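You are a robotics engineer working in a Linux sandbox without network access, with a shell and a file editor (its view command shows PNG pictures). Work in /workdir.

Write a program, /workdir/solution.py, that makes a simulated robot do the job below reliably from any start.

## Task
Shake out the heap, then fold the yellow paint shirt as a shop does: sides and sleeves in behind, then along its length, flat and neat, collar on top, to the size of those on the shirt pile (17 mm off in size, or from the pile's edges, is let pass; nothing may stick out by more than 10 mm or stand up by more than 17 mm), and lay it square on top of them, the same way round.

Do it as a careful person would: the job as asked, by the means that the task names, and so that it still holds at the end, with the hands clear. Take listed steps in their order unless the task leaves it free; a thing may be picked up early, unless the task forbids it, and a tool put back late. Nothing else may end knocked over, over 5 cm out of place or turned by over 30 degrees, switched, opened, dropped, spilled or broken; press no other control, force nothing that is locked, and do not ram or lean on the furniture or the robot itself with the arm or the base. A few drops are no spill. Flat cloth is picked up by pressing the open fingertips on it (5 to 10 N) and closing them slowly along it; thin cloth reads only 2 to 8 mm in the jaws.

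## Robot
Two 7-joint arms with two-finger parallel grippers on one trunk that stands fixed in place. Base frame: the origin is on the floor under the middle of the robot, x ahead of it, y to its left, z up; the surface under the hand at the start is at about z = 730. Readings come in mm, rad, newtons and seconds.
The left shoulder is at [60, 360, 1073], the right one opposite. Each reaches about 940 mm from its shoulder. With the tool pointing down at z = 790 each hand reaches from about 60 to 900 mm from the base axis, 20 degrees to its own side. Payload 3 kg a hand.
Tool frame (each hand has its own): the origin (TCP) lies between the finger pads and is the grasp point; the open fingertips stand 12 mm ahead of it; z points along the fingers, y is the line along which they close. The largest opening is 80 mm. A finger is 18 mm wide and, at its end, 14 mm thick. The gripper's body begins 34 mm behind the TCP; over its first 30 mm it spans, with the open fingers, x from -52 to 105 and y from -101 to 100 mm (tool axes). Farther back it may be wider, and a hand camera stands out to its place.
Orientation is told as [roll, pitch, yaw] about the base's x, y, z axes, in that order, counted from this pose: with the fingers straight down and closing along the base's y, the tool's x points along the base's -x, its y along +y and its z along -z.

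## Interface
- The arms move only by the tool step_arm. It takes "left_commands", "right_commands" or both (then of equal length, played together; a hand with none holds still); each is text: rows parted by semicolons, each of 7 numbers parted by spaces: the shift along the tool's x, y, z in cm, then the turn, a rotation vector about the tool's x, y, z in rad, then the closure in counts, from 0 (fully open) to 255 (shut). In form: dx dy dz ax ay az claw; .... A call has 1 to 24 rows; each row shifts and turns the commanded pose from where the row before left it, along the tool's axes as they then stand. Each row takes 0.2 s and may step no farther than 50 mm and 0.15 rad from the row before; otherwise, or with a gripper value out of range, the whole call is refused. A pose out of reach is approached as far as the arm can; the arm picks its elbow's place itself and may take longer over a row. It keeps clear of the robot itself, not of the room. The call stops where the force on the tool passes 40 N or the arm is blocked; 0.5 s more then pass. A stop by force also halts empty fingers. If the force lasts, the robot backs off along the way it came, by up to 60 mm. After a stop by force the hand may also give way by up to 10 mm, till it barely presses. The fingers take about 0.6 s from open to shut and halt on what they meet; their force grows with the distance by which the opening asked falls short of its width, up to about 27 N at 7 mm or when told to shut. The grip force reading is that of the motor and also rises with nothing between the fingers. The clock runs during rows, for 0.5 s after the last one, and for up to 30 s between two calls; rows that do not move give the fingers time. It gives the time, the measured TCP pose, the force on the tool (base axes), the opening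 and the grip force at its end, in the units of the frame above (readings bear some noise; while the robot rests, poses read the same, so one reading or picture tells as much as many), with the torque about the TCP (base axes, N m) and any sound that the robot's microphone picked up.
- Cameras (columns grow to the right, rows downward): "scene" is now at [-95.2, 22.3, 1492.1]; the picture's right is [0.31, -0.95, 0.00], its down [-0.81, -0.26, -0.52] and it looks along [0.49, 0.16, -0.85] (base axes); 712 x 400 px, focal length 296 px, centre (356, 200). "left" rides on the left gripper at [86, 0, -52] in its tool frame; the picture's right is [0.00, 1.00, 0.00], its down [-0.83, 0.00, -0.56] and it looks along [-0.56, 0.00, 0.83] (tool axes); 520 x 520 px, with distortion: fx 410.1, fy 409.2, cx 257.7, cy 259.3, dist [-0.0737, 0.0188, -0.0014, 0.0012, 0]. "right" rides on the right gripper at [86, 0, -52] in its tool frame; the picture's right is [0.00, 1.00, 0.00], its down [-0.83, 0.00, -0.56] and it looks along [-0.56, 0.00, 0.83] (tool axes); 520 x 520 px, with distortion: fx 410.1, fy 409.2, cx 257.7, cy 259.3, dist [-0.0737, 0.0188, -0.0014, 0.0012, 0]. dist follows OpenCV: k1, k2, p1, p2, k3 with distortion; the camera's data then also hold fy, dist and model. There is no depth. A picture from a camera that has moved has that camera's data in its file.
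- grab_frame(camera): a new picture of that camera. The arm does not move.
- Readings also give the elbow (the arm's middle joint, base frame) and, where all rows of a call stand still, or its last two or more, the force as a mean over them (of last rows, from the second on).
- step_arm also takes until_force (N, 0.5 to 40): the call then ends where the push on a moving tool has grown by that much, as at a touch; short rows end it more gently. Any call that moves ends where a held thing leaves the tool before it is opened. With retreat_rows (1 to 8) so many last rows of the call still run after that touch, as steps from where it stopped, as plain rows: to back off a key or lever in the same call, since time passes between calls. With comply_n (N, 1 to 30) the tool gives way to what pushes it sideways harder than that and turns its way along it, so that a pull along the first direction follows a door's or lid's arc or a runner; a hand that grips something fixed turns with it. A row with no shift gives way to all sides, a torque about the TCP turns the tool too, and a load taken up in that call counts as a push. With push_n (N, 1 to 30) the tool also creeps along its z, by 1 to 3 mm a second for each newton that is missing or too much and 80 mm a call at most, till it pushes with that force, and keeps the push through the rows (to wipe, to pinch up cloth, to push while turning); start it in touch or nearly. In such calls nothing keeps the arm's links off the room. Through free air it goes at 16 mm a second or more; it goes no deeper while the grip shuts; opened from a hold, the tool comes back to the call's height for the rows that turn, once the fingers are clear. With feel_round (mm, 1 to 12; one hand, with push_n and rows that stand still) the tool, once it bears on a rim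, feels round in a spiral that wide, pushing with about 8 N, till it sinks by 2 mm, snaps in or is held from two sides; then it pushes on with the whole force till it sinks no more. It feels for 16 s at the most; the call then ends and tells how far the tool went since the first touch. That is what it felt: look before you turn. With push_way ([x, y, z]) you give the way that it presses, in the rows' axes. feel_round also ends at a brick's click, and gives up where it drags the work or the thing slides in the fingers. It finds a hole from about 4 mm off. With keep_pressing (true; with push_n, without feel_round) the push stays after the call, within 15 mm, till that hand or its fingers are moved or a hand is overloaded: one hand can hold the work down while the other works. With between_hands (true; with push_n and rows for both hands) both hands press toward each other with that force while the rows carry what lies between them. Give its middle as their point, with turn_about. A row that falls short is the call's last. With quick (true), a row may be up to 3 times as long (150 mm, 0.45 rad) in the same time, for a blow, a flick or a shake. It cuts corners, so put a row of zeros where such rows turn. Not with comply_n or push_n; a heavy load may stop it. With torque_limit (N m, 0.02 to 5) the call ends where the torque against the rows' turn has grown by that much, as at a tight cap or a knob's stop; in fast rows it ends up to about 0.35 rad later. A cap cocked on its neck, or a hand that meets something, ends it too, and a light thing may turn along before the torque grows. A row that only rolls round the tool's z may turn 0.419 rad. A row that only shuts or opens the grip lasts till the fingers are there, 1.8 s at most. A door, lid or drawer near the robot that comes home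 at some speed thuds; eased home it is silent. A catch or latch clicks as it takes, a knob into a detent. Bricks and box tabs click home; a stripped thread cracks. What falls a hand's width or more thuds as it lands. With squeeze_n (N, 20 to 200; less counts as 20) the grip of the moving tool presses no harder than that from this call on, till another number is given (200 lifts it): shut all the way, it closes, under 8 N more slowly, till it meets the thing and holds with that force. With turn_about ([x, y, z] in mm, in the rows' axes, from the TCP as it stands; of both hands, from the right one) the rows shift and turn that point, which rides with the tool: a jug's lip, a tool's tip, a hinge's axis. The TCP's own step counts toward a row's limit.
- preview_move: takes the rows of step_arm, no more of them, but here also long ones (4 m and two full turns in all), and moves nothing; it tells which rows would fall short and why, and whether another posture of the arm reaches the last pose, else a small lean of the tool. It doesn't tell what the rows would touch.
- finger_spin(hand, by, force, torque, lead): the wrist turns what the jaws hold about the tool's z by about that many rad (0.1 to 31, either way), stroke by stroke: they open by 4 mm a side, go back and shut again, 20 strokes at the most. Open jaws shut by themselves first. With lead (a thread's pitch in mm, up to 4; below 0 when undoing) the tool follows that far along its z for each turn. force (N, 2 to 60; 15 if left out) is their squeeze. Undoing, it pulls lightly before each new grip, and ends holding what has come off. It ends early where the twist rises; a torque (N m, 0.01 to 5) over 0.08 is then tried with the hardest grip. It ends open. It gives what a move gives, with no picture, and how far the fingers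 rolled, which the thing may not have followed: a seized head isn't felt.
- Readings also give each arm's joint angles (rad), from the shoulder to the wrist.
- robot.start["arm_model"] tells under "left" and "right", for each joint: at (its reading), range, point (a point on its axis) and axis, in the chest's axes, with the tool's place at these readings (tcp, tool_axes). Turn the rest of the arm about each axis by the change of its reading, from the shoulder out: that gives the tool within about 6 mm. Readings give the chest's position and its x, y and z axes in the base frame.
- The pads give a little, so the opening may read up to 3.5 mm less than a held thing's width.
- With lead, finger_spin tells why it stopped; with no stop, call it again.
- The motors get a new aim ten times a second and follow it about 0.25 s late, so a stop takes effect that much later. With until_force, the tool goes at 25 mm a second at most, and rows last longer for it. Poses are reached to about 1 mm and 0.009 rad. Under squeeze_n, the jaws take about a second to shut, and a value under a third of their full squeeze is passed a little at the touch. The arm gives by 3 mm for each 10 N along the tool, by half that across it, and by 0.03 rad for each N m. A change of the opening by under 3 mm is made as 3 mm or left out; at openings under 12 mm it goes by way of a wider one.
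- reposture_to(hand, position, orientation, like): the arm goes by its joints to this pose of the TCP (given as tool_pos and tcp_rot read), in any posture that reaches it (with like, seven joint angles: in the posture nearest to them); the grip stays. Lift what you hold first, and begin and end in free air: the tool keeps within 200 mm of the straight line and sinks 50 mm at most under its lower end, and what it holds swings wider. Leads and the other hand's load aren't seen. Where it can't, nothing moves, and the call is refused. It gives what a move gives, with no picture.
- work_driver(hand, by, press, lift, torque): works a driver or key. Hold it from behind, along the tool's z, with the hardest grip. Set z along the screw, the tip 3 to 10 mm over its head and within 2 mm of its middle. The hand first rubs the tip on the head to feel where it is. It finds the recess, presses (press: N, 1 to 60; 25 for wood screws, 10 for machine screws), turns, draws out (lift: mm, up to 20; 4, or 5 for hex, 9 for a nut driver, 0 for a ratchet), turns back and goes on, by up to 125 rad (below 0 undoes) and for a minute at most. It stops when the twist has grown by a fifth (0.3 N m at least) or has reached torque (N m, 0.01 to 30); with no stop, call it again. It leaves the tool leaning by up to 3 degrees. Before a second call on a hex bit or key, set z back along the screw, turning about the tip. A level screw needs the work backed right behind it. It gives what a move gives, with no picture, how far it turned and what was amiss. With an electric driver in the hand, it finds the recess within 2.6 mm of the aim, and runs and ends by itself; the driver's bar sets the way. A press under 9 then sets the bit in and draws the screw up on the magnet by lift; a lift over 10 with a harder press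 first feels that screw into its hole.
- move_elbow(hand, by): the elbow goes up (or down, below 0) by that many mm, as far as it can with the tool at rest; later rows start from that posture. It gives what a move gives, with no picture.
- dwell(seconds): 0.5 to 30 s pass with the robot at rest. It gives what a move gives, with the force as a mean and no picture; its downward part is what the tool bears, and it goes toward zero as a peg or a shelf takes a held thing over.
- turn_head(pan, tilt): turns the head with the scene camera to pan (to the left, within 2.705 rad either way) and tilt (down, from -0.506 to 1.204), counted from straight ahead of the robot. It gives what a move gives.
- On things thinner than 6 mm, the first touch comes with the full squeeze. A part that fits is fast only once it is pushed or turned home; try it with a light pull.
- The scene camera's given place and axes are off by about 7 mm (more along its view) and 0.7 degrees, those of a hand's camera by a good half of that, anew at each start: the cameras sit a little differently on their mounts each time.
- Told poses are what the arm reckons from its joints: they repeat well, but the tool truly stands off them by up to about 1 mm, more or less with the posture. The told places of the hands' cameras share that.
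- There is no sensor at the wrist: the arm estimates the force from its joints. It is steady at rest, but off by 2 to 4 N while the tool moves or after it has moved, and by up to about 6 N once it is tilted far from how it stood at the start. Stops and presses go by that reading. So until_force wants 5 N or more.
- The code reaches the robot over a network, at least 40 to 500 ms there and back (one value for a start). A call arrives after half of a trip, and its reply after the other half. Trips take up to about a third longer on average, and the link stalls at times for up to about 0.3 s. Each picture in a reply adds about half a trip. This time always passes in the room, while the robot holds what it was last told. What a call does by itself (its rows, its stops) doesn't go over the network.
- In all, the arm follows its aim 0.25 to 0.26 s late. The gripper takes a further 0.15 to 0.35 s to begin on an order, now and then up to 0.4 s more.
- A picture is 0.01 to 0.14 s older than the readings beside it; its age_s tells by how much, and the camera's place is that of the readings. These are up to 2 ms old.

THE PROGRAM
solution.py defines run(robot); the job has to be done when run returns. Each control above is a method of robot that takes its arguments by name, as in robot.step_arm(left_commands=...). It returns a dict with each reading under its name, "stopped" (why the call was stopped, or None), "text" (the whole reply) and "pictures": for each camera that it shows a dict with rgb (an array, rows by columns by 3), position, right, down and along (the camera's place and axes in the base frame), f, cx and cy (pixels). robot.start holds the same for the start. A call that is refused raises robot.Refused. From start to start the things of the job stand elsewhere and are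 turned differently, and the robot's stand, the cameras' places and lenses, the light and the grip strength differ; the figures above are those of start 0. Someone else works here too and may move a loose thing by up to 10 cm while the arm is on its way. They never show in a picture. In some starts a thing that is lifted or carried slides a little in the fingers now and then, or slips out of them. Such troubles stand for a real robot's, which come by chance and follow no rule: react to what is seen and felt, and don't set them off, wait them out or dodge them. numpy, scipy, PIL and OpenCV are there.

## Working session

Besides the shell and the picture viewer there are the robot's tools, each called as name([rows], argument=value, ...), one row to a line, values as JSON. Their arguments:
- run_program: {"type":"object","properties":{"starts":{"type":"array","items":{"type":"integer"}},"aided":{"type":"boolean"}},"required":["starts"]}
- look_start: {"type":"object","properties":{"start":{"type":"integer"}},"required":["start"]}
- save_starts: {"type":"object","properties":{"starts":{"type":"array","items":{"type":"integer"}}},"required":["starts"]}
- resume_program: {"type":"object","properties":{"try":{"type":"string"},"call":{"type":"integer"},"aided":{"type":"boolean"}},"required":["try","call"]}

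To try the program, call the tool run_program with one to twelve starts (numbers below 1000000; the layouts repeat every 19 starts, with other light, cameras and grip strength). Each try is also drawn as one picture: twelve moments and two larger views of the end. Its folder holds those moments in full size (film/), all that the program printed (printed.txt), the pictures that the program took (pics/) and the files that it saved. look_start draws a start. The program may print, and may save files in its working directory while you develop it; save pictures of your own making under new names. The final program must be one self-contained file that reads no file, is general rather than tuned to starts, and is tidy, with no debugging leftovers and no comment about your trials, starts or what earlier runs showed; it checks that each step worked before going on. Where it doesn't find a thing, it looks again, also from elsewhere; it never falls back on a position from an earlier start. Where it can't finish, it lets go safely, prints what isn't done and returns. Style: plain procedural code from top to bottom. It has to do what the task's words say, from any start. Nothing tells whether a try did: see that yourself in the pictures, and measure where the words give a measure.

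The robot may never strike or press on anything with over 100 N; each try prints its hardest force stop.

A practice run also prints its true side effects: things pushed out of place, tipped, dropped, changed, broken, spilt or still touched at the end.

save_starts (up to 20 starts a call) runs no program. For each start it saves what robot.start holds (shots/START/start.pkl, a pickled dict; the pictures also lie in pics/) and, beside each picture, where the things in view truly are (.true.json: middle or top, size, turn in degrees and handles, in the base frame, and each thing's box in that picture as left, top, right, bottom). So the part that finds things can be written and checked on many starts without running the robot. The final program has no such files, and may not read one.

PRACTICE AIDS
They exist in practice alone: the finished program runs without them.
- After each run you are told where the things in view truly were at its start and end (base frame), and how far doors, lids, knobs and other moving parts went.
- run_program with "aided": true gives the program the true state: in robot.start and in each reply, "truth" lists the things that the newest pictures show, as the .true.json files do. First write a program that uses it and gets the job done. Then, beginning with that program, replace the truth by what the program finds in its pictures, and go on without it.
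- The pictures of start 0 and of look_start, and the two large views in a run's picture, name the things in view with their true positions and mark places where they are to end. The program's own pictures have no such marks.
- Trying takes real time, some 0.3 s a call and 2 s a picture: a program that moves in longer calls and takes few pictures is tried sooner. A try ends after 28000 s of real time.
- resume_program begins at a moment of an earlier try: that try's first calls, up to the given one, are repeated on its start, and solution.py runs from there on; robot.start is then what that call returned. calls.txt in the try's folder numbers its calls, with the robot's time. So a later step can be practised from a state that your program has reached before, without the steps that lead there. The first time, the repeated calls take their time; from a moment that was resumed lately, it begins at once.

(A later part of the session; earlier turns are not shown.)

```bash
cd /workdir; ls; wc -l src/* dev/*; cat src/a_head.py src/b_move.py
```

```text
__pycache__
dev
pics
runs
shots
solution.py
src
start0
   84 src/a_head.py
   94 src/b_move.py
  181 src/c_see.py
  189 src/d_look.py
  265 src/e_job.py
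   41 dev/cal0.py
   41 dev/cal1.py
   13 dev/dry.py
   17 dev/e1.py
   63 dev/e2.py
   64 dev/e3.py
   68 dev/e4.py
    8 dev/elb.py
   53 dev/fake.py
    2 dev/ids.py
    7 dev/kin0.py
   64 dev/lib0.py
   80 dev/lib1.py
   87 dev/lib2.py
   42 dev/logtail.py
   10 dev/mont.py
   26 dev/synth.py
  127 dev/t.py
   33 dev/vis0.py
 1659 total
"""Shakes out the yellow shirt, folds it as a shop does and lays it on the shirt pile.

Lengths are in mm and angles in rad, in the base frame. A pose is (position, rotation matrix).
"""
from types import SimpleNamespace

import cv2
import numpy as np
from scipy.optimize import least_squares
from scipy.spatial import cKDTree
from scipy.spatial.transform import Rotation

HANDS = ('left', 'right')
SIDE = {'left': 1, 'right': -1}
SHOULDER = {hand: np.array([60.0, 360.0 * SIDE[hand]]) for hand in HANDS}
FINGERS_DOWN = np.diag([-1.0, 1.0, -1.0])
TABLE = 730.0
FINGERTIP = 12.0    # the fingertips stand this far ahead of the TCP
PLY = 3.0           # thickness of the flat shirt, front and back together

# Half of the shirt's body: (distance from the hem, distance from the middle line).
HEM_CORNER, ARMPIT, SHOULDER_SEAM, COLLAR_TIP = (0, 160), (255, 160), (388, 138), (430, 55)

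CAMERA_AT, CAMERA_LOOKS = np.array([86.0, 0, -52]), np.array([-0.56, 0, 0.83])
LOOK_POSTURE = {'left': (0.0, 0.0, 0.5, 1.82, -0.2, 1.4, -1.0), 'right': (0.12, -0.1, 0.2, 2.0, -0.2, 1.3, -1.2)}
POSTURE_PLAY = {'left': 0.2, 'right': 0.4}
PRESS, GIVE = 8.0, 0.45
WIDE, BITE, SLACK = 40, 34, 12
SHAKE = np.array([(0, 0, 90), (0, 0, 0), (0, 0, 90), (0, 0, 0)])
ROUNDS, FLAT = 5, (5, 14)
ARCH, CLEAR = 0.85, 3
STATIONS = 24, 325
SIDE_OPENING, SIDE_BITE, SIDE_LOSS, SIDE_SWEEP, SIDE_MISS = 36, 25, 10, 38, 14
HEM_OPENING, HEM_BITE, HEM_LOSS, HEM_SWEEP, HEM_LEAN = 40, 28, 14, 40, 0.25
END_OPENING, END_BITE, END_LOSS, END_SWEEP, END_LEAN, END_CLEAR, OVER = 46, 30, 0, 40, 0.3, 12, 5

now = SimpleNamespace()


class Setback(Exception):
    """A step did not come out as it should."""


# ---------------------------------------------------------------- geometry

def turn(vector):
    return Rotation.from_rotvec(vector).as_matrix()


def unit(vector):
    return np.asarray(vector, float) / np.linalg.norm(vector)


def left_of(direction):
    return np.array([-direction[1], direction[0]])


def distance(a, b):
    return np.linalg.norm(np.subtract(a, b), axis=-1)


def at_height(point, height):
    return np.array([point[0], point[1], TABLE + height])


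def rotation_of(attitude):
    """Fingers down with the camera at a heading, then the fingertips leaned toward x and y."""
    heading, lean_x, lean_y = attitude
    return turn([lean_y, -lean_x, 0]) @ turn([0, 0, heading - np.pi]) @ FINGERS_DOWN


def attitude_of(hand, rotation):
    """The inverse of rotation_of, with the heading counted within the range of this hand's wrist."""
    fingers = rotation[:, 2]
    lean = fingers[:2] / np.sinc(np.arccos(np.clip(-fingers[2], -1, 1)) / np.pi)
    camera = turn([-lean[1], lean[0], 0]) @ rotation[:, 0]
    heading = (SIDE[hand] * np.arctan2(camera[1], camera[0]) + 0.9) % (2 * np.pi) - 0.9
    return np.array([SIDE[hand] * heading, *lean])


def facing(camera, lean=(0, 0)):
    return rotation_of((np.arctan2(camera[1], camera[0]), *lean))


# ---------------------------------------------------------------- moving

def call(control, **arguments):
    reply = getattr(now.robot, control)(**arguments)
    now.reading = {**now.reading, **reply}
    return reply


def pose(hand):
    tilt = Rotation.from_euler('xyz', now.reading[hand + '_tcp_rot']).as_matrix()
    return np.array(now.reading[hand + '_tool_pos'], float), tilt @ FINGERS_DOWN


def follow_aim(cut_short):
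    """Keeps the commanded poses in step with the robot's, which start anew after a stop."""
    for hand in HANDS:
        (aim, aim_turn), (place, place_turn) = now.aim[hand], pose(hand)
        free = place[2] > TABLE + 90 and np.linalg.norm(now.reading[hand + '_force']) < 6
        share = 1.0 if cut_short or distance(aim, place) > 15 else 0.3 if free else 0.0
        slip = Rotation.from_matrix(place_turn @ aim_turn.T).as_rotvec()
        now.aim[hand] = aim + share * (place - aim), turn(share * slip) @ aim_turn


def play(paths, **options):
    """Runs each hand through its list of (position, rotation, opening), one row each."""
    for first in range(0, len(next(iter(paths.values()))), 24):
        commands = {}
        for hand, path in paths.items():
            rows = []
            for place, rotation, opening in path[first:first + 24]:
                aim, aim_turn = now.aim[hand]
                row = *(aim_turn.T @ (place - aim) / 10), *Rotation.from_matrix(aim_turn.T @ rotation).as_rotvec()
                rows.append(' '.join(f'{value:.4f}' for value in row) + f' {round(255 * (1 - opening / 80))}')
                now.aim[hand], now.opening[hand] = (place, rotation), opening
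            commands[hand + '_commands'] = ';'.join(rows)
        reply = call('step_arm', **commands, **options)
        fell_short = 'out of reach' in reply['text']
        follow_aim(fell_short or bool(reply['stopped']))
        if reply['stopped'] and 'as much as was asked' in reply['stopped']:
            return
        if fell_short or reply['stopped']:
            raise Setback(reply['stopped'] or 'a move was out of reach')


def move(*waypoints, **options):
    """Goes through waypoints, each {hand: (position, rotation, opening)}; what is None or left out stays.

    A waypoint's 'step' is its longest row in mm.
    """
    hands = [hand for hand in HANDS if any(hand in waypoint for waypoint in waypoints)]
    last = {hand: (*now.aim[hand], now.opening[hand]) for hand in hands}
    paths = {hand: [] for hand in hands}
    for waypoint in waypoints:
        goal = {hand: [old if new is None else new for old, new in zip(last[hand], (*waypoint.get(hand, ()), None, None, None))]
                for hand in hands}
        swing = {hand: attitude_of(hand, goal[hand][1]) - attitude_of(hand, last[hand][1]) for hand in hands}
        rows = int(max(max(distance(goal[hand][0], last[hand][0]) / waypoint.get('step', 45),
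                           np.linalg.norm(swing[hand]) / 0.125) for hand in hands)) + 1
        for hand in hands:
            place, attitude = last[hand][0], attitude_of(hand, last[hand][1])
            paths[hand] += [(place + (goal[hand][0] - place) * part, rotation_of(attitude + swing[hand] * part), goal[hand][2])
                            for part in np.arange(1, rows + 1) / rows]
        last = goal
    play(paths, **options)


def shifted(hands, shift, **extra):
    return {**{hand: (now.aim[hand][0] + shift,) for hand in hands}, **extra}


def set_opening(hands, opening):
    move({hand: (None, None, opening) for hand in hands})


def abreast(x, height, span, forward=0.0, inward=0.0):
    """Both hands side by side over the work lane, cameras outward."""
    return {hand: (at_height((x, now.lane + side * span / 2), height), facing((0, side), (forward, -side * inward)))
            for hand, side in SIDE.items()}


def reach_lean(hand, point, closing):
    """The lean, at right angles to the closing line, that a hand needs to reach a far point on the table."""
    outward = point - SHOULDER[hand]
    way = left_of(closing) * np.sign(left_of(closing) @ outward)
    return way * np.clip((np.linalg.norm(outward) - 740) / 200, 0, 0.4)


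def set_posture(hand, like):
    """Brings the elbow back to its usual place, with the hand where it is."""
    call('reposture_to', hand=hand, position=list(now.reading[hand + '_tool_pos']),
         orientation=list(now.reading[hand + '_tcp_rot']), like=list(like))
    now.aim[hand] = pose(hand)
```

```bash
cd /workdir; cat src/c_see.py src/d_look.py
```

```text
# ---------------------------------------------------------------- pictures

def on_plane(picture, pixels, z):
    """Where the rays through these pixels meet the level plane at z."""
    lens = np.array([[picture['f'], 0, picture['cx']], [0, picture.get('fy', picture['f']), picture['cy']], [0, 0, 1]])
    flat = cv2.undistortPoints(np.asarray(pixels, float).reshape(-1, 1, 2), lens,
                               np.array(picture.get('dist', np.zeros(5)), float))[:, 0]
    rays = flat[:, :1] * picture['right'] + flat[:, 1:] * picture['down'] + picture['along']
    return (picture['position'] + rays * ((z - picture['position'][2]) / rays[:, 2:]))[:, :2]


def project(picture, points):
    """Pixels of points; those that the lens can't show get a pixel outside the picture."""
    local = (points - picture['position']) @ np.column_stack([picture['right'], picture['down'], picture['along']])
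    depth = np.maximum(local[..., 2], 1e-3)
    x, y = local[..., 0] / depth, local[..., 1] / depth
    k1, k2, p1, p2, k3 = picture.get('dist', np.zeros(5))
    r2 = x * x + y * y
    radial = 1 + r2 * (k1 + r2 * (k2 + r2 * k3))
    column = (x * radial + 2 * p1 * x * y + p2 * (r2 + 2 * x * x)) * picture['f'] + picture['cx']
    row = (y * radial + p1 * (r2 + 2 * y * y) + 2 * p2 * x * y) * picture.get('fy', picture['f']) + picture['cy']
    return np.where((r2 < 3)[..., None], np.stack([column, row], -1), -9).astype(np.float32)


def balanced(picture):
    """The picture's colours as fractions of the bare table's."""
    rgb = cv2.GaussianBlur(picture['rgb'].astype(np.float32), (0, 0), 0.7)
    sample = rgb[::4, ::4].reshape(-1, 3)
    pale = sample[np.ptp(sample, axis=1) < 0.35 * sample.max(1)]
    if len(pale) < 200:
        pale = sample
    return rgb / np.median(pale[pale[:, 2] >= np.median(pale[:, 2])], axis=0)


def clear_of_fingers(picture):
    """Mask of the pixels that the camera's own fingers don't cover."""
    clear = np.ones(picture['rgb'].shape[:2], np.uint8)
    if 'opening' in picture:
        half = picture['opening'] / 2
        for side in (1, -1):
            finger = np.array([(x, side * (half + y), z) for x, y, z in (
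                (13, -4, 16), (13, 19, 16), (-13, -4, 16), (-13, 19, 16),
                (15, -4, -20), (15, 32, -20), (-15, -4, -20), (-15, 32, -20))])
            pixels = project(picture, picture['tool'][0] + finger @ picture['tool'][1].T)
            cv2.fillConvexPoly(clear, cv2.convexHull(pixels.astype(np.int32)), 0)
    return clear


def from_above(picture, corner, size, z):
    """The plane at z as a map of 1 mm cells (column x, row y, from corner), and which cells were seen."""
    x, y = np.meshgrid(np.linspace(-2, size[0] + 1, size[0] // 4 + 2), np.linspace(-2, size[1] + 1, size[1] // 4 + 2))
    pixels = project(picture, np.dstack([x + corner[0], y + corner[1], np.full_like(x, z)]))
    column, row = np.meshgrid((np.arange(size[0]) + 2) / (x[0, 1] + 2), (np.arange(size[1]) + 2) / (y[1, 0] + 2))
    pixels = cv2.remap(pixels, column.astype(np.float32), row.astype(np.float32), cv2.INTER_LINEAR)
    seen = cv2.remap(clear_of_fingers(picture), pixels, None, cv2.INTER_NEAREST)
    seen = cv2.erode(seen, np.ones((9, 9), np.uint8)) > 0
    return cv2.remap(balanced(picture), pixels, None, cv2.INTER_LINEAR), seen


def is_yellow(colours):
    red, green, blue = np.moveaxis(colours, -1, 0)
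    return (blue < 0.56 * red) & (green > 0.6 * red) & (green < 1.05 * red) & (red > 0.15)


def disc(diameter):
    return cv2.getStructuringElement(cv2.MORPH_ELLIPSE, (diameter, diameter))


def largest_patch(mask, clean=5):
    """The mask's largest patch, filled, and its outline; (zeros, None) if there is none."""
    mask = cv2.morphologyEx(mask.astype(np.uint8), cv2.MORPH_CLOSE, disc(clean))
    mask = cv2.morphologyEx(mask, cv2.MORPH_OPEN, disc(clean))
    outlines = cv2.findContours(mask, cv2.RETR_EXTERNAL, cv2.CHAIN_APPROX_NONE)[0]
    patch = np.zeros_like(mask)
    if not outlines:
        return patch, None
    outline = max(outlines, key=cv2.contourArea)
    cv2.drawContours(patch, [outline], 0, 1, -1)
    return patch, outline[:, 0].astype(float)


def evenly(line, spacing=2.0):
    """A closed line, sampled at even steps."""
    line = np.vstack([line, line[:1]])
    run = np.concatenate([[0], np.cumsum(distance(line[1:], line[:-1]))])
    steps = np.arange(0, run[-1], spacing)
    return np.column_stack([np.interp(steps, run, line[:, 0]), np.interp(steps, run, line[:, 1])])


def map_cloth(pictures, middle, z, size=(760, 840)):
    """The yellow cloth's footprint: what all of the pictures agree on. None if there is no such cloth."""
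    corner = np.round(np.subtract(middle, np.divide(size, 2)))
    maps = [from_above(picture, corner, size, z) for picture in pictures]
    seen = np.any([shown for _, shown in maps], axis=0)
    yellow = seen & np.all([is_yellow(colours) | ~shown for colours, shown in maps], axis=0)
    patch, outline = largest_patch(yellow)
    if patch.sum() < 5000:
        return None
    blots = cv2.morphologyEx(cv2.erode(patch, disc(13)) & ~yellow, cv2.MORPH_OPEN, disc(5))
    cut_off = np.sum((cv2.dilate(patch, disc(7)) > 0) & ~seen)
    outline = evenly(cv2.approxPolyDP(outline.astype(np.float32), 1.0, True)[:, 0] + corner)
    return SimpleNamespace(corner=corner, maps=maps, seen=seen, patch=patch, outline=outline, whole=cut_off < 60,
                           area=int(patch.sum()), blots=int(blots.sum()),
                           middle=np.argwhere(patch).mean(0)[::-1] + corner)


# ---------------------------------------------------------------- reading the shirt

def outline_corners(outline):
    """Indices of the outline's outward corners."""
    before, after = outline - np.roll(outline, 16, 0), np.roll(outline, -16, 0) - outline
    bend = np.arctan2(before[:, 0] * after[:, 1] - before[:, 1] * after[:, 0], (before * after).sum(1))
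    bend *= np.sign(bend.sum())
    nearby = np.max([np.roll(bend, k) for k in range(-15, 16)], axis=0)
    return np.flatnonzero((bend > 0.7) & (bend == nearby))


def stitch_depth(cloth, edge, inward):
    """How clearly a dark line runs along inside this stretch of the outline, as a hem's stitching does."""
    points = (edge[:, None] + np.arange(3, 27)[:, None] * inward - cloth.corner).astype(np.float32)
    best = 0.0
    for colours, shown in cloth.maps:
        valid = cv2.remap(shown.astype(np.uint8), points, None, cv2.INTER_NEAREST).all(1)
        shade = np.log(cv2.remap(colours[..., 0], points, None, cv2.INTER_LINEAR)[valid] + 0.01)
        dips = np.minimum(shade[:, :-8], shade[:, 8:]) - shade[:, 4:-4]
        pieces = [dips[k:k + 15].mean(0).max() for k in range(0, len(dips) - 14, 15)]
        if len(pieces) >= 3:
            best = max(best, np.median(pieces))
    return best


def straight_edges(cloth):
    """Stretches of the outline that could be the hem, the likeliest first."""
    outline, edges = cloth.outline, []
    corners = outline_corners(outline)
    for first in corners:
        for last in corners:
            edge = np.roll(outline, -first, 0)[:(last - first) % len(outline) + 1]
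            length = distance(edge[0], edge[-1])
            if not 1.4 * HEM_CORNER[1] < length < 2.2 * HEM_CORNER[1] or 2 * len(edge) > 1.25 * length:
                continue
            along, middle = unit(edge[-1] - edge[0]), (edge[0] + edge[-1]) / 2
            inward = left_of(along) * np.sign(left_of(along) @ (cloth.middle - middle))
            bulge = np.abs((edge - middle) @ inward).max()
            sides = unit(outline[first - 30] - edge[0]), unit(outline[(last + 30) % len(outline)] - edge[-1])
            skew = sum(np.arccos(np.clip(side @ inward, -1, 1)) for side in sides)
            stitch = stitch_depth(cloth, edge[8:-8], inward)
            score = min(stitch, 0.06) / 0.03 - bulge / 25 - skew - abs(length - 2 * HEM_CORNER[1]) / 60
            edges.append(SimpleNamespace(ends=edge[[0, -1]], middle=middle, inward=inward, stitch=stitch, score=score))
    return sorted(edges, key=lambda edge: -edge.score)


def to_table(shirt, along, across):
    """The point that lies so far from the shirt's hem and so far to the left of its middle line."""
    return shirt.hem + np.multiply.outer(along, shirt.axis) + np.multiply.outer(across, left_of(shirt.axis))


def to_shirt(shirt, points):
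    return (points - shirt.hem) @ np.column_stack([shirt.axis, left_of(shirt.axis)])


def fit_body(cloth, edge):
    """Lays the body's pattern on the outline, starting from this edge as the hem."""
    stretches = ((0, 0), HEM_CORNER), (HEM_CORNER, np.subtract(ARMPIT, (35, 0))), (SHOULDER_SEAM, COLLAR_TIP)
    half = np.vstack([np.linspace(a, b, int(distance(a, b) / 10)) for a, b in stretches])
    pattern = np.vstack([half, half * [1, -1]])
    tree = cKDTree(cloth.outline)

    def placed(x):
        return SimpleNamespace(hem=x[:2], axis=np.array([np.cos(x[2] / 300), np.sin(x[2] / 300)]))

    def misses(x):
        return tree.query(to_table(placed(x), *pattern.T))[0]

    first = [*edge.middle, 300 * np.arctan2(edge.inward[1], edge.inward[0])]
    fit = least_squares(misses, first, loss='soft_l1', f_scale=4, diff_step=None, x_scale=10, max_nfev=40)
    shirt = placed(fit.x)
    shirt.miss, shirt.worst = np.mean(fit.fun), np.percentile(fit.fun, 95)
    return shirt


# ---------------------------------------------------------------- looking

def remounted(picture, offset):
    """The picture with its camera shifted and turned on its mount (turns in 1/500 rad)."""
    axes = np.column_stack([picture['right'], picture['down'], picture['along']])
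    right, down, along = (axes @ turn(offset[3:] / 500)).T
    return {**picture, 'position': picture['position'] + axes @ offset[:3], 'right': right, 'down': down, 'along': along}


def picture_from(camera, reply=None):
    picture = (reply or call('grab_frame', camera=camera))['pictures'][camera]
    if camera in HANDS:
        picture = {**picture, 'tool': pose(camera), 'opening': now.reading[camera + '_width']}
    return remounted(picture, now.mount.get(camera, np.zeros(6)))


def paint_spots(picture):
    """Pixels of the small dark spots on the bare table."""
    rgb = picture['rgb']
    ground = cv2.medianBlur(rgb, 31).astype(np.float32) + 4
    dark = (1 - (cv2.GaussianBlur(rgb.astype(np.float32), (0, 0), 1.0) + 4) / ground).max(2)
    grey = ground.mean(2)
    bare = (grey > 0.55 * np.percentile(grey, 70)) & (np.ptp(ground, axis=2) < 0.3 * grey)
    bare = cv2.erode(bare.astype(np.uint8), np.ones((25, 25), np.uint8), borderValue=0)
    count, labels, boxes, middles = cv2.connectedComponentsWithStats((dark > 0.13).astype(np.uint8))
    spots = []
    for label in range(1, count):
        x, y, wide, high, area = boxes[label]
        if 4 <= area <= 300 and max(wide, high) < 2.5 * min(wide, high) and bare[int(middles[label, 1]), int(middles[label, 0])]:
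            weight = np.where(labels[y:y + high, x:x + wide] == label, dark[y:y + high, x:x + wide] - 0.1, 0)
            spots.append([x + np.average(np.arange(wide), weights=weight.sum(0)),
                          y + np.average(np.arange(high), weights=weight.sum(1))])
    return np.array(spots)


def calibrate():
    """Finds how the hand cameras sit on their mounts, from the table's spots seen in several poses."""
    shots = [(hand, picture_from(hand, now.robot.start)) for hand in HANDS]
    for height, span, heading, lean in ((320, 420, 2.97, 0.0), (190, 400, 1.57, 0.1), (270, 330, 0.57, 0.2)):
        cameras = {hand: np.array([np.cos(heading), side * np.sin(heading)]) for hand, side in SIDE.items()}
        move({hand: (at_height((620, side * span / 2 - 50), height), facing(cameras[hand], lean * cameras[hand]))
              for hand, side in SIDE.items()})
        shots += [(hand, picture_from(hand)) for hand in HANDS]
    shots = [(HANDS.index(hand), picture, paint_spots(picture)) for hand, picture in shots]
    shots = [shot for shot in shots if len(shot[2])]

    def spots_on_table(x):
        return [on_plane(remounted(picture, x[6 * k:6 * k + 6]), spots, TABLE + x[12]) for k, picture, spots in shots]

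    def misses(x):
        spots = spots_on_table(x)
        return np.concatenate([(spots[i][a] - spots[j][b]).ravel() for i, j, a, b in pairs] + [x[:12] / 4, x[12:]])

    offsets = np.zeros(13)
    for gate in (18, 8, 3):
        found, pairs = spots_on_table(offsets), []
        for i in range(len(found)):
            for j in range(i):
                gaps = distance(found[i][:, None], found[j])
                a, b = np.arange(len(gaps)), gaps.argmin(1)
                same = (gaps[a, b] < gate) & (gaps.argmin(0)[b] == a)
                pairs.append((i, j, a[same], b[same]))
        offsets = least_squares(misses, offsets, loss='soft_l1', f_scale=gate / 6).x
    now.mount = {'left': offsets[:6], 'right': offsets[6:12]}


def hands_up(x=560.0, y=0.0):
    """Raises both hands over the work lane, with the elbows drawn in."""
    move({hand: (place + [0, y, 0], rotation, 0) for hand, (place, rotation) in abreast(x, 420, 400, inward=-0.25).items()})
    for hand in HANDS:
        if abs(now.reading[hand + '_joint angles'][0] - LOOK_POSTURE[hand][0]) > POSTURE_PLAY[hand]:
            set_posture(hand, LOOK_POSTURE[hand])


def look():
    """The shirt's footprint, seen from above with both hand cameras."""
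    others = [(430, 0), (620, 0), (480, -170), (480, 60), (620, -170)]
    x, y = 560, 0
    for _ in range(7):
        hands_up(x, y)
        cloth = map_cloth([picture_from(hand) for hand in HANDS], (x, now.lane + y), TABLE + PLY)
        if cloth and cloth.whole:
            return cloth
        if cloth and distance(cloth.middle, (x, now.lane + y)) > 40:
            x, y = np.clip(cloth.middle - [0, now.lane], (400, -200), (620, 60))
        elif others:
            x, y = others.pop(0)
    raise Setback('the yellow shirt is not in sight')


def survey(cloth):
    """Finds the table's front edge, and a work lane midway between the things on either side."""
    shade = np.max([np.where(shown, colours.min(2), 0) for colours, shown in cloth.maps], axis=0)
    dark = cloth.seen & (shade < 0.6) & (cv2.dilate(cloth.patch, disc(61)) == 0)
    off_table = np.flatnonzero(dark.sum(0) > 0.6 * cloth.seen.sum(0) + 10)
    off_table = off_table[off_table + cloth.corner[0] < cloth.middle[0]]
    edge = off_table.max() if len(off_table) else 0
    now.front = cloth.corner[0] + edge
    things = cv2.morphologyEx(dark[:, edge + 25:].astype(np.uint8), cv2.MORPH_OPEN, disc(11))
    ys = np.flatnonzero(things.sum(1) > 15) + cloth.corner[1]
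    left, right = ys[ys > 100].min(initial=340), ys[ys < -200].max(initial=-420)
    now.lane = float(np.clip((left + right) / 2, -60, 10))


def spot_pile():
    """Roughly where the pile is: a shirt-sized coloured patch, not yellow, amid bare table."""
    corner, size = np.array([200, -900]), (1000, 1500)
    for pan, tilt in ((-0.3, 0.85), (-0.7, 0.8), (0.1, 0.75), (-0.3, 1.05)):
        call('turn_head', pan=pan, tilt=tilt)
        colours, seen = from_above(picture_from('scene'), corner, size, TABLE + 35)
        vivid = seen & (np.ptp(colours, axis=2) > 0.35 * colours.max(2)) & (colours.max(2) > 0.15) & ~is_yellow(colours)
        vivid = cv2.morphologyEx(vivid.astype(np.uint8), cv2.MORPH_OPEN, disc(15))
        count, labels, boxes, middles = cv2.connectedComponentsWithStats(vivid)
        for label in sorted(range(1, count), key=lambda label: -boxes[label, 4]):
            if 20000 < boxes[label, 4] < 90000:
                patch = (labels == label).astype(np.uint8)
                rim = cv2.dilate(patch, np.ones((101, 101))) > cv2.dilate(patch, np.ones((61, 61)))
                if np.mean(colours[rim].min(1) > 0.55) > 0.7:
                    return middles[label] + corner
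    raise Setback('the shirt pile is not in sight')


def pile_pictures(middle):
    """Two pictures of this place from above, with the right hand's camera."""
    forward = np.clip((distance(middle, SHOULDER['right']) - 560) / 500, 0, 0.45)
    pictures = []
    for outward in (0.35, 0.8):
        rotation = facing((0, -1), (forward, -outward))
        camera = at_height(middle, 40) - 400 * rotation @ CAMERA_LOOKS
        move({'right': (camera - rotation @ CAMERA_AT, rotation, 0)})
        pictures.append(picture_from('right'))
    return pictures


def top_height(pictures, middle):
    """The height over the table at which the two pictures of this place agree best."""
    def agreement(height):
        details = []
        for picture in pictures:
            shade = np.log(from_above(picture, middle - 70, (140, 140), TABLE + height)[0] + 0.05)
            details.append(unit((shade - cv2.GaussianBlur(shade, (0, 0), 6)).ravel()))
        return details[0] @ details[1]

    rough = max(np.arange(10, 110, 5), key=agreement)
    return float(max(np.arange(rough - 4, rough + 5), key=agreement))


def box_round(outline, way):
    """The least rectangle round an outline; its axis is the side that points most nearly this way."""
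    middle, sizes, degrees = cv2.minAreaRect(outline.astype(np.float32))
    side = np.array([np.cos(np.radians(degrees)), np.sin(np.radians(degrees))])
    choices = [(side, *sizes), (-side, *sizes), (left_of(side), *sizes[::-1]), (-left_of(side), *sizes[::-1])]
    axis, length, width = max(choices, key=lambda choice: choice[0] @ way if way is not None else choice[1])
    return SimpleNamespace(middle=np.array(middle), axis=axis, length=length, width=width)


def read_pile(pictures, rough):
    """The top shirt's rectangle, with its axis toward the collar, and its height."""
    height = top_height(pictures, rough)
    corner = np.round(rough) - 220
    top = True
    for picture in pictures:
        colours, seen = from_above(picture, corner, (440, 440), TABLE + height - 6)
        tint = colours / (colours.sum(2, keepdims=True) + 0.02)
        own = np.median(tint[170:270, 170:270], axis=(0, 1))
        top = top & (distance(tint, own) < 0.5 * distance(own, 1 / 3)) & seen
    patch, outline = largest_patch(top, 7)
    if outline is None or not 20000 < patch.sum() < 80000:
        return None
    pile = box_round(outline + corner, None)
    hull = cv2.fillConvexPoly(np.zeros_like(patch), cv2.convexHull(outline.astype(np.int32)), 1)
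    along = (np.argwhere(hull)[:, ::-1] + corner - pile.middle) @ pile.axis
    # The shoulders slope, so the collar end fills its corners less.
    if np.sum(along > pile.length / 2 - 15) > np.sum(along < 15 - pile.length / 2):
        pile.axis = -pile.axis
    pile.height = height
    return pile if hull.sum() > 0.88 * pile.length * pile.width else None


def measure_pile():
    for _ in range(3):
        rough = spot_pile()
        pile = read_pile(pile_pictures(rough), rough)
        if pile:
            return pile
        hands_up()
    raise Setback('the shirt pile could not be measured')
```

```bash
cd /workdir; cat src/e_job.py; cat dev/logtail.py dev/synth.py dev/dry.py
```

```text
# ---------------------------------------------------------------- handling cloth

def check_hold(hands):
    if any(now.reading[hand + '_width'] < 1.0 for hand in hands):
        raise Setback('the fingers hold no cloth')


def check_unmoved(cloth, hand, point):
    """Compares the cloth round this point, seen from the hand above it, with the last look."""
    corner = np.round(point) - 50
    colours, seen = from_above(picture_from(hand), corner, (100, 100), TABLE + PLY)
    before = cv2.getRectSubPix(cloth.patch * 255, (100, 100), tuple(corner - cloth.corner + 49.5)) > 127
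    if seen.sum() > 2000 and np.mean((is_yellow(colours) != before)[seen]) > 0.25:
        raise Setback('the shirt has been moved')


def pinch(cloth, grips, opening, unsure=0.0, via=()):
    """Presses the open fingertips on the cloth and closes them; grips is {hand: (point, rotation, thickness)}."""
    def level(hand, height):
        point, rotation, _ = grips[hand]
        tips = FINGERTIP * -rotation[2, 2] + 9 * abs(rotation[2, 0])
        return at_height(point, tips + height), rotation, opening

    move(*via, {hand: level(hand, 130) for hand in grips})
    for hand in grips:
        check_unmoved(cloth, hand, grips[hand][0])
    unloaded = {hand: now.reading[hand + '_force'][2] for hand in grips}
    firm = {hand: grips[hand][2] - PRESS * GIVE for hand in grips}
    heights = {hand: firm[hand] + unsure for hand in grips}
    move({hand: level(hand, heights[hand] + 22) for hand in grips},
         {'step': 12, **{hand: level(hand, heights[hand]) for hand in grips}})
    for _ in range(4):
        wanted = dict(heights)
        for hand in grips:
            push = now.reading[hand + '_force'][2] - unloaded[hand]
            if push > PRESS + 5:
                wanted[hand] += (push - PRESS) * GIVE
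            elif push < PRESS - 4:
                wanted[hand] = max(heights[hand] - (7 if heights[hand] > firm[hand] + 5 else 1.5), -2.5)
        if wanted == heights:
            break
        heights = wanted
        move({hand: level(hand, heights[hand]) for hand in grips})
    set_opening(grips, 0)
    check_hold(grips)


def let_go(hands, way, sweep, opening=34):
    """Opens the fingers, strokes the pinched end flat along this way and lifts off."""
    check_hold(hands)
    set_opening(hands, opening)
    ahead = np.array([*(way * sweep), 0])
    move(shifted(hands, ahead, step=15), shifted(hands, ahead + [0, 0, 70]))


def turn_over(ends, height):
    """Carries what the hands hold over an arc to {hand: (point, rotation)}, ending with the tips at height[hand]."""
    starts = {hand: now.aim[hand] for hand in ends}
    longest = max(distance(starts[hand][0][:2], ends[hand][0]) for hand in ends)
    paths = {hand: [] for hand in ends}
    for angle in np.linspace(0, np.pi, max(8, int(longest / 24)) + 1)[1:]:
        part = (1 - np.cos(angle)) / 2
        for hand, (point, rotation) in ends.items():
            start, goal = starts[hand][0], at_height(point, FINGERTIP + height[hand])
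            rise = ARCH * distance(start[:2], point) / 2 * np.sin(angle)
            swing = Rotation.from_matrix(rotation @ starts[hand][1].T).as_rotvec()
            paths[hand].append((start + (goal - start) * part + [0, 0, rise], turn(swing * part) @ starts[hand][1], 0))
    play(paths)


# ---------------------------------------------------------------- shaking out

def share_out(points):
    """Gives each hand one of two points: the one on its side, or the far one to the arm that is nearer."""
    a, b = points
    far_side = np.clip((a[1] + b[1]) / 400, -0.5, 0.5)
    return dict(zip(HANDS, (a, b) if (a - b) @ [far_side, 1] > 0 else (b, a)))


def tip_grips(cloth):
    """Grips on the two tips of the cloth that lie farthest apart."""
    outline = cloth.outline[::2]
    gaps = distance(outline[:, None], outline)
    tips = share_out(outline[list(np.unravel_index(gaps.argmax(), gaps.shape))])
    cells = np.argwhere(cloth.patch)[::5, ::-1] + cloth.corner
    grips = {}
    for hand, side in SIDE.items():
        outward = unit(tips[hand] - cells[distance(cells, tips[hand]) < 45].mean(0))
        camera = unit(outward + side * unit(tips['left'] - tips['right']))
        point = tips[hand] - 34 * outward
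        grips[hand] = point, facing(camera, reach_lean(hand, point, left_of(camera))), PLY
    return grips


def edge_grips(cloth, ends, inward, bite):
    """Grips across an edge of the cloth, near its two ends."""
    ends = share_out(ends)
    grips = {}
    for hand, side in SIDE.items():
        camera = side * unit(ends['left'] - ends['right'])
        point = ends[hand] - 18 * camera
        near = cloth.outline[(np.abs((cloth.outline - point) @ camera) < 5) & (distance(cloth.outline, point) < 50)]
        if len(near):
            point = point + inward * np.min((near - point) @ inward)
        point = point + inward * (bite - WIDE / 2)
        grips[hand] = point, facing(camera, reach_lean(hand, point, left_of(camera))), PLY
    return grips


def shake_and_lay(known_span):
    """Lifts what both hands hold, draws it taut, shakes it and lays it out away from the robot."""
    span = distance(now.aim['left'][0], now.aim['right'][0])
    move(shifted(HANDS, [0, 0, 80]), abreast(400, 470, span - 10))
    check_hold(HANDS)
    if known_span:
        move(abreast(400, 470, max(span - 10, known_span - 30)))
    move({'step': 10, **abreast(400, 470, 470)}, until_force=6)
    check_hold(HANDS)
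    span = distance(pose('left')[0], pose('right')[0]) - SLACK
    move(abreast(400, 470, span))
    play({hand: [(now.aim[hand][0] + stroke, now.aim[hand][1], 0) for stroke in SHAKE] for hand in HANDS}, quick=True)
    end = max(745, now.front + 410)
    move(abreast(end - 470, 440, span), {'step': 35, **abreast(end - 45, 45, span, 0.3)},
         {'step': 22, **abreast(end, 22, span, 0.2)})
    let_go(HANDS, np.array([1.0, 0]), 35, WIDE)


def spread_out():
    """Shakes and lays the shirt until it lies flat on its front; gives the last look and the shirt's place."""
    for _ in range(ROUNDS):
        cloth = look()
        edges = straight_edges(cloth)
        hem = edges[0] if edges and edges[0].score > -1.0 else None
        shirt = fit_body(cloth, hem) if hem else None
        flat = shirt and shirt.miss < FLAT[0] and shirt.worst < FLAT[1] and abs(shirt.axis[0]) > 0.95
        face_up = cloth.blots > 300
        if flat and not face_up:
            return cloth, shirt
        if shirt and shirt.miss < 10 and shirt.axis[0] * (-1 if face_up else 1) > 0.7:
            ends = to_table(shirt, np.full(2, SHOULDER_SEAM[0]), np.array([1, -1]) * (SHOULDER_SEAM[1] + 15))
            pinch(cloth, edge_grips(cloth, ends, -shirt.axis, BITE), WIDE)
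        elif hem:
            pinch(cloth, edge_grips(cloth, hem.ends, hem.inward, BITE), WIDE, unsure=0 if hem.stitch > 0.05 else 6)
        else:
            pinch(cloth, tip_grips(cloth), 50, unsure=6)
        shake_and_lay(0)
    raise Setback('the shirt does not lie flat')


# ---------------------------------------------------------------- folding

def reach_across(cloth, shirt, along, side):
    """How far the cloth reaches to this side of the shirt's middle line, so far from the hem."""
    points = to_shirt(shirt, cloth.outline)
    near = side * points[np.abs(points[:, 0] - along) < 9, 1]
    if not np.any(near > 0):
        raise Setback('the shirt has shifted')
    return np.median(near[near > near.max() - 15])


def fold_side(cloth, shirt, side, creases, below):
    """Folds one side and its sleeve over the back; creases tells the fold's distance from the middle line at STATIONS."""
    outward = side * left_of(shirt.axis)
    near_side, far_side = HANDS if outward[1] < 0 else HANDS[::-1]
    hands = (near_side, far_side) if shirt.axis[0] > 0 else (far_side, near_side)
    grips, ends, heights, apart = {}, {}, {}, {}
    for hand, along, crease, sleeve in zip(hands, STATIONS, creases, (0, 1)):
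        camera = shirt.axis * (1 if sleeve else -1)
        held = reach_across(cloth, shirt, along, side) - SIDE_BITE
        start = to_table(shirt, along, side * (held + SIDE_OPENING / 2))
        end = to_table(shirt, along, side * (2 * crease - held + SIDE_OPENING / 2 + SIDE_LOSS))
        rotation = facing(camera, max((reach_lean(hand, point, outward) for point in (start, end)), key=np.linalg.norm))
        grips[hand], ends[hand] = (start, rotation, PLY * (1 + 0.5 * sleeve)), (end, rotation)
        heights[hand] = 2 * PLY + CLEAR + sleeve * (PLY + below)
        apart[hand] = at_height((start[0], now.lane + 100 * SIDE[hand]), 200), rotation
    pinch(cloth, grips, SIDE_OPENING, via=[apart])
    turn_over(ends, heights)
    let_go(hands, -outward, SIDE_SWEEP)
    move(apart)


def fold_sides(cloth, shirt, width):
    """Folds both sides in; gives the last look and the strip's rectangle."""
    fold_side(cloth, shirt, 1, [width / 2] * 2, 0)
    cloth = look()
    folded = [reach_across(cloth, shirt, along, 1) for along in STATIONS]
    body = [folded[0] + reach_across(cloth, shirt, STATIONS[0], -1)]
    if abs(body[0] - HEM_CORNER[1] - width / 2) > SIDE_MISS or abs(folded[0] - folded[1]) > 2 * SIDE_MISS:
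        raise Setback('the first side did not fold in straight')
    fold_side(cloth, shirt, -1, [width - reach for reach in folded], 2 * PLY)
    cloth = look()
    strip = box_round(cloth.outline, shirt.axis)
    if abs(strip.width - width) > SIDE_MISS:
        raise Setback('the sides did not fold in to the width of the pile')
    return cloth, strip


def fold_length(cloth, strip, length):
    """Folds the hem up over the back; gives the last look and the packet's rectangle."""
    collar = strip.middle + strip.axis * strip.length / 2
    across = left_of(strip.axis) * np.sign(left_of(strip.axis)[1])
    grips, ends = {}, {}
    for hand, side in SIDE.items():
        line = collar + side * 68 * across
        near = cloth.outline[np.abs((cloth.outline - line) @ across) < 8]
        held = np.max((line - near) @ strip.axis) - HEM_BITE
        rotation = facing(side * across, -side * HEM_LEAN * across)
        grips[hand] = line - (held + HEM_OPENING / 2) * strip.axis, rotation, 2 * PLY
        ends[hand] = line - (2 * length - held + HEM_OPENING / 2 + HEM_LOSS) * strip.axis, rotation
    wide = {hand: (at_height(grips[hand][0] + side * 50 * across, 200), grips[hand][1]) for hand, side in SIDE.items()}
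    pinch(cloth, grips, HEM_OPENING, via=[wide])
    turn_over(ends, dict.fromkeys(HANDS, 7 * PLY + CLEAR))
    let_go(HANDS, strip.axis, HEM_SWEEP)
    cloth = look()
    return cloth, box_round(cloth.outline, strip.axis)


# ---------------------------------------------------------------- stacking

def lay_on(pile, packet, camera_side):
    """Lays the hanging packet on the pile, collar end first."""
    camera = camera_side * left_of(pile.axis)
    hang = packet.length - END_BITE
    end = pile.middle - pile.axis * (packet.length / 2 - END_BITE + END_LOSS)
    start = end + pile.axis * (1.1 * hang + OVER)
    end_lean = np.clip((distance(end, SHOULDER['right']) - 430) / 400, 0, END_LEAN)
    lean = np.clip((distance(start, SHOULDER['right']) - 600) / 320, end_lean, 0.95)
    top = pile.height + FINGERTIP
    leaning = facing(camera, lean * pile.axis)
    before = start - pile.axis * max(0, distance(start, SHOULDER['right']) - 650)
    move({'step': 35, 'right': (at_height(before, top + hang + 50), leaning)},
         {'step': 25, 'right': (at_height(start, top + hang + 35),)})
    check_hold(['right'])
    move({'step': 20, 'right': (at_height(start, top + hang + 10),)},
         {'step': 20, 'right': (at_height(end + 25 * pile.axis, top + 25), facing(camera, end_lean * pile.axis))},
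         {'step': 12, 'right': (at_height(end, top + END_CLEAR),)})
    let_go(['right'], -pile.axis, END_SWEEP, 40)


def stack(cloth, packet, pile):
    """Takes the packet by its fold, so that it hangs, and lays it front up on the pile."""
    across = left_of(packet.axis)
    camera_side = 1 if across[1] < 0 else -1
    point = packet.middle - packet.axis * (packet.length / 2 - END_BITE + END_OPENING / 2)
    move({'left': (at_height((450, 250), 350), facing((0, 1)))})
    pinch(cloth, {'right': (point, facing(camera_side * across), 2 * PLY)}, END_OPENING, unsure=3)
    hang = packet.length - END_BITE
    move({'step': 20, 'right': (at_height(point + 0.25 * hang * packet.axis, 0.6 * hang),)},
         {'step': 25, 'right': (at_height(point + 0.6 * hang * packet.axis, hang + pile.height + 60),)})
    check_hold(['right'])
    lay_on(pile, packet, -camera_side)


def run(robot):
    now.robot, now.reading, now.mount, now.lane = robot, robot.start, {}, -40.0
    now.aim = {hand: pose(hand) for hand in HANDS}
    now.opening = dict.fromkeys(HANDS, 80)
    calibrate()
    survey(look())
    pile = measure_pile()
    cloth, shirt = spread_out()
    cloth, strip = fold_sides(cloth, shirt, pile.width - 4)
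    cloth, packet = fold_length(cloth, strip, pile.length - 2)
    stack(cloth, packet, pile)
    pile_pictures(pile.middle)


# ================================================================ development only
import time, pickle, traceback
T0 = time.time(); COUNT = [0, 0]
np.set_printoptions(precision=1, suppress=True, linewidth=220)
IDS = {608839: 0, 407568: 1, 534032: 2, 601611: 3, 640289: 4, 409057: 5, 490482: 6, 527770: 7, 612360: 8, 589675: 9, 581996: 10, 478564: 11, 581303: 12, 508332: 13, 583512: 14, 549209: 15, 620863: 16, 516627: 17, 650941: 18}
def layout(robot):
    key = robot.start['left_tool_pos'][0]+robot.start['right_tool_pos'][0]*1000
    return IDS[min(IDS, key=lambda k: abs(k-key))]
def dbg(*a):
    with open('log.txt', 'a') as f: print(*a, file=f)
def brief(o):
    if isinstance(o, SimpleNamespace): return {k: (np.round(v, 3 if k in ('axis', 'stitch', 'inward') else 1).tolist()) for k, v in vars(o).items() if np.isscalar(v) or (isinstance(v, np.ndarray) and v.size < 5)}
    if isinstance(o, (tuple, list)): return [brief(v) for v in o]
    return o
_call = call
def call(control, **a):
    r = _call(control, **a); COUNT[0] += 1; R = now.reading
    who = [f.name for f in traceback.extract_stack()[-9:-1] if f.name not in ('move', 'play', 'wrapped', 'run', 'call', '<module>', '<listcomp>')]
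    dbg(f"[{COUNT[0]}] t={R['time_s']} real={time.time()-T0:.0f} {control} {a.get('camera', '')} {'>'.join(who[-3:])}")
    if control != 'grab_frame':
        for h in HANDS:
            if control != 'step_arm' or h+'_commands' in a:
                dbg('    ', h[0], R[h+'_tool_pos'], 'aim', now.aim[h][0], 'F', R[h+'_force'], 'w', R[h+'_width'], 'q', np.round(R[h+'_joint angles'], 1), 'ey', R[h+'_elbow'][1])
    for l in r['text'].split('\n'):
        if not l.startswith(('taken', 'stops so', 'left_', 'right_', 'chest', 'head', 'time_s', 'left joints', 'right joints')) and 'so far: 0 N' not in l: dbg('     !', l[:300])
    for th in r.get('truth', []):
        if 'yellow' in th['name']: dbg('     T', *[f'{k}={np.array(v).astype(int).tolist() if k != "lies_open" else v}' for k, v in th.items() if k in ('top_z', 'own_corners', 'lies_open', 'neck')])
    return r
def keep(name, pics, *rest):
    COUNT[1] += 1
    pickle.dump((pics, now.reading.get('truth'), *rest), open(f'{COUNT[1]:02d}_{name}.pkl', 'wb')); dbg('KEEP', COUNT[1], name)
def traced(name):
    f = globals()[name]
    def wrapped(*a, **k):
        r = f(*a, **k)
        if name == 'map_cloth': keep('look', a[0], a[1], a[2])
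        if name == 'pile_pictures': keep('pile', r, a[0]); dbg('TRUTH', now.reading.get('truth')); return r
        dbg('RES', name, brief(r[:2]) if name == 'straight_edges' else brief(r)); return r
    globals()[name] = wrapped
for _n in ('map_cloth', 'pile_pictures', 'straight_edges', 'fit_body', 'box_round', 'read_pile', 'spot_pile', 'reach_across'): traced(_n)
PILES={0:(666,-536,8),1:(652,-419,30),2:(574,-487,30),3:(726,-529,34),4:(647,-500,13),5:(544,-453,-10),6:(708,-500,0),7:(691,-539,-15),8:(820,-499,11),9:(592,-507,33),10:(583,-479,0),11:(641,-417,-20),12:(457,-577,-15),13:(663,-508,20),14:(638,-514,0),15:(784,-509,-25),16:(749,-610,10),17:(518,-565,30),18:(620,-492,0)}
def syn(poly,sh):
    o=evenly(to_table(sh,*np.array(poly,float).T)); corner=np.array([180.,-460]); patch=np.zeros((840,760),np.uint8); cv2.fillPoly(patch,[(o-corner).astype(np.int32)],1)
    return SimpleNamespace(outline=o,corner=corner,patch=patch,middle=o.mean(0))
def dry_job(k,Q,front,pile=None):
    global look, check_unmoved, check_hold
    check_unmoved=lambda *a:None; check_hold=lambda *a:None
    now.front=front; end=max(745,front+410)
    a=np.radians(PILES[k][2]); pile=pile or SimpleNamespace(middle=np.array(PILES[k][:2],float),axis=np.array([np.cos(a),np.sin(a)]),length=229,width=189,height=42)
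    sh=SimpleNamespace(hem=np.array([end+25.,now.lane]),axis=np.array([-1.,0])) if not Q else SimpleNamespace(hem=np.array([end-385.,now.lane]),axis=np.array([1.,0]))
    L=[(0,160),(255,160),(270,205),(360,205),(430,55)]; R=[(u,-v) for u,v in L[::-1]]
    states=[syn([(0,110),(410,110),(430,73)]+[(u,v+18) for u,v in R],sh),syn([(0,92),(410,92),(430,55),(430,-55),(410,-92),(0,-92)],sh),syn([(185,92),(410,92),(410,-92),(185,-92)],sh)]
    def look():
        hands_up(); return states.pop(0)
    heap=syn([(0,0),(90,-140),(170,-130),(140,40),(40,110),(-5,100)],SimpleNamespace(hem=np.array([front+100.,now.lane+70]),axis=np.array([1.,0])))
    def step(n,f,*a):
        dbg('==',n)
        try: return f(*a)
        except Setback as e: dbg('SETBACK',n,e); set_opening(HANDS,30); move(shifted(HANDS,[0,0,60])); hands_up()
    step('r1',lambda:(pinch(heap,tip_grips(heap),50),shake_and_lay(0))); hands_up()
    c=syn(L+R,sh)
    step('r2',lambda:(pinch(c,edge_grips(c,to_table(sh,np.zeros(2),np.array([160,-160])),sh.axis,BITE),WIDE),shake_and_lay(0))); hands_up()
    step('s1',fold_side,c,sh,1,[92,92],0); c=look()
    step('s2',fold_side,c,sh,-1,[75,75],6); c=look()
    step('len',fold_length,c,box_round(c.outline,sh.axis),227); c=syn([(185,92),(410,92),(410,-92),(185,-92)],sh)
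    step('stack',stack,c,box_round(c.outline,sh.axis),pile)
_play = play
def play(paths, **o):
    return _play({h: [(np.array([p[0], p[1], max(p[2], 865)]), R, w) for p, R, w in path] for h, path in paths.items()}, **o)
def run(robot):
    k = layout(robot); dbg('LAYOUT', k)
    now.robot, now.reading, now.mount, now.lane = robot, robot.start, {}, -40.0
    now.aim = {hand: pose(hand) for hand in HANDS}
    now.opening = dict.fromkeys(HANDS, 80)
    calibrate(); dbg('MOUNT', now.mount)
    c = look(); survey(c); dbg('SURVEY', now.front, now.lane, {h: g[0] for h, g in tip_grips(c).items()})
    pile = measure_pile(); hands_up()
    dry_job(k, k in (0, 3, 16, 12, 8, 7), now.front, pile)
    pile_pictures(pile.middle)
```

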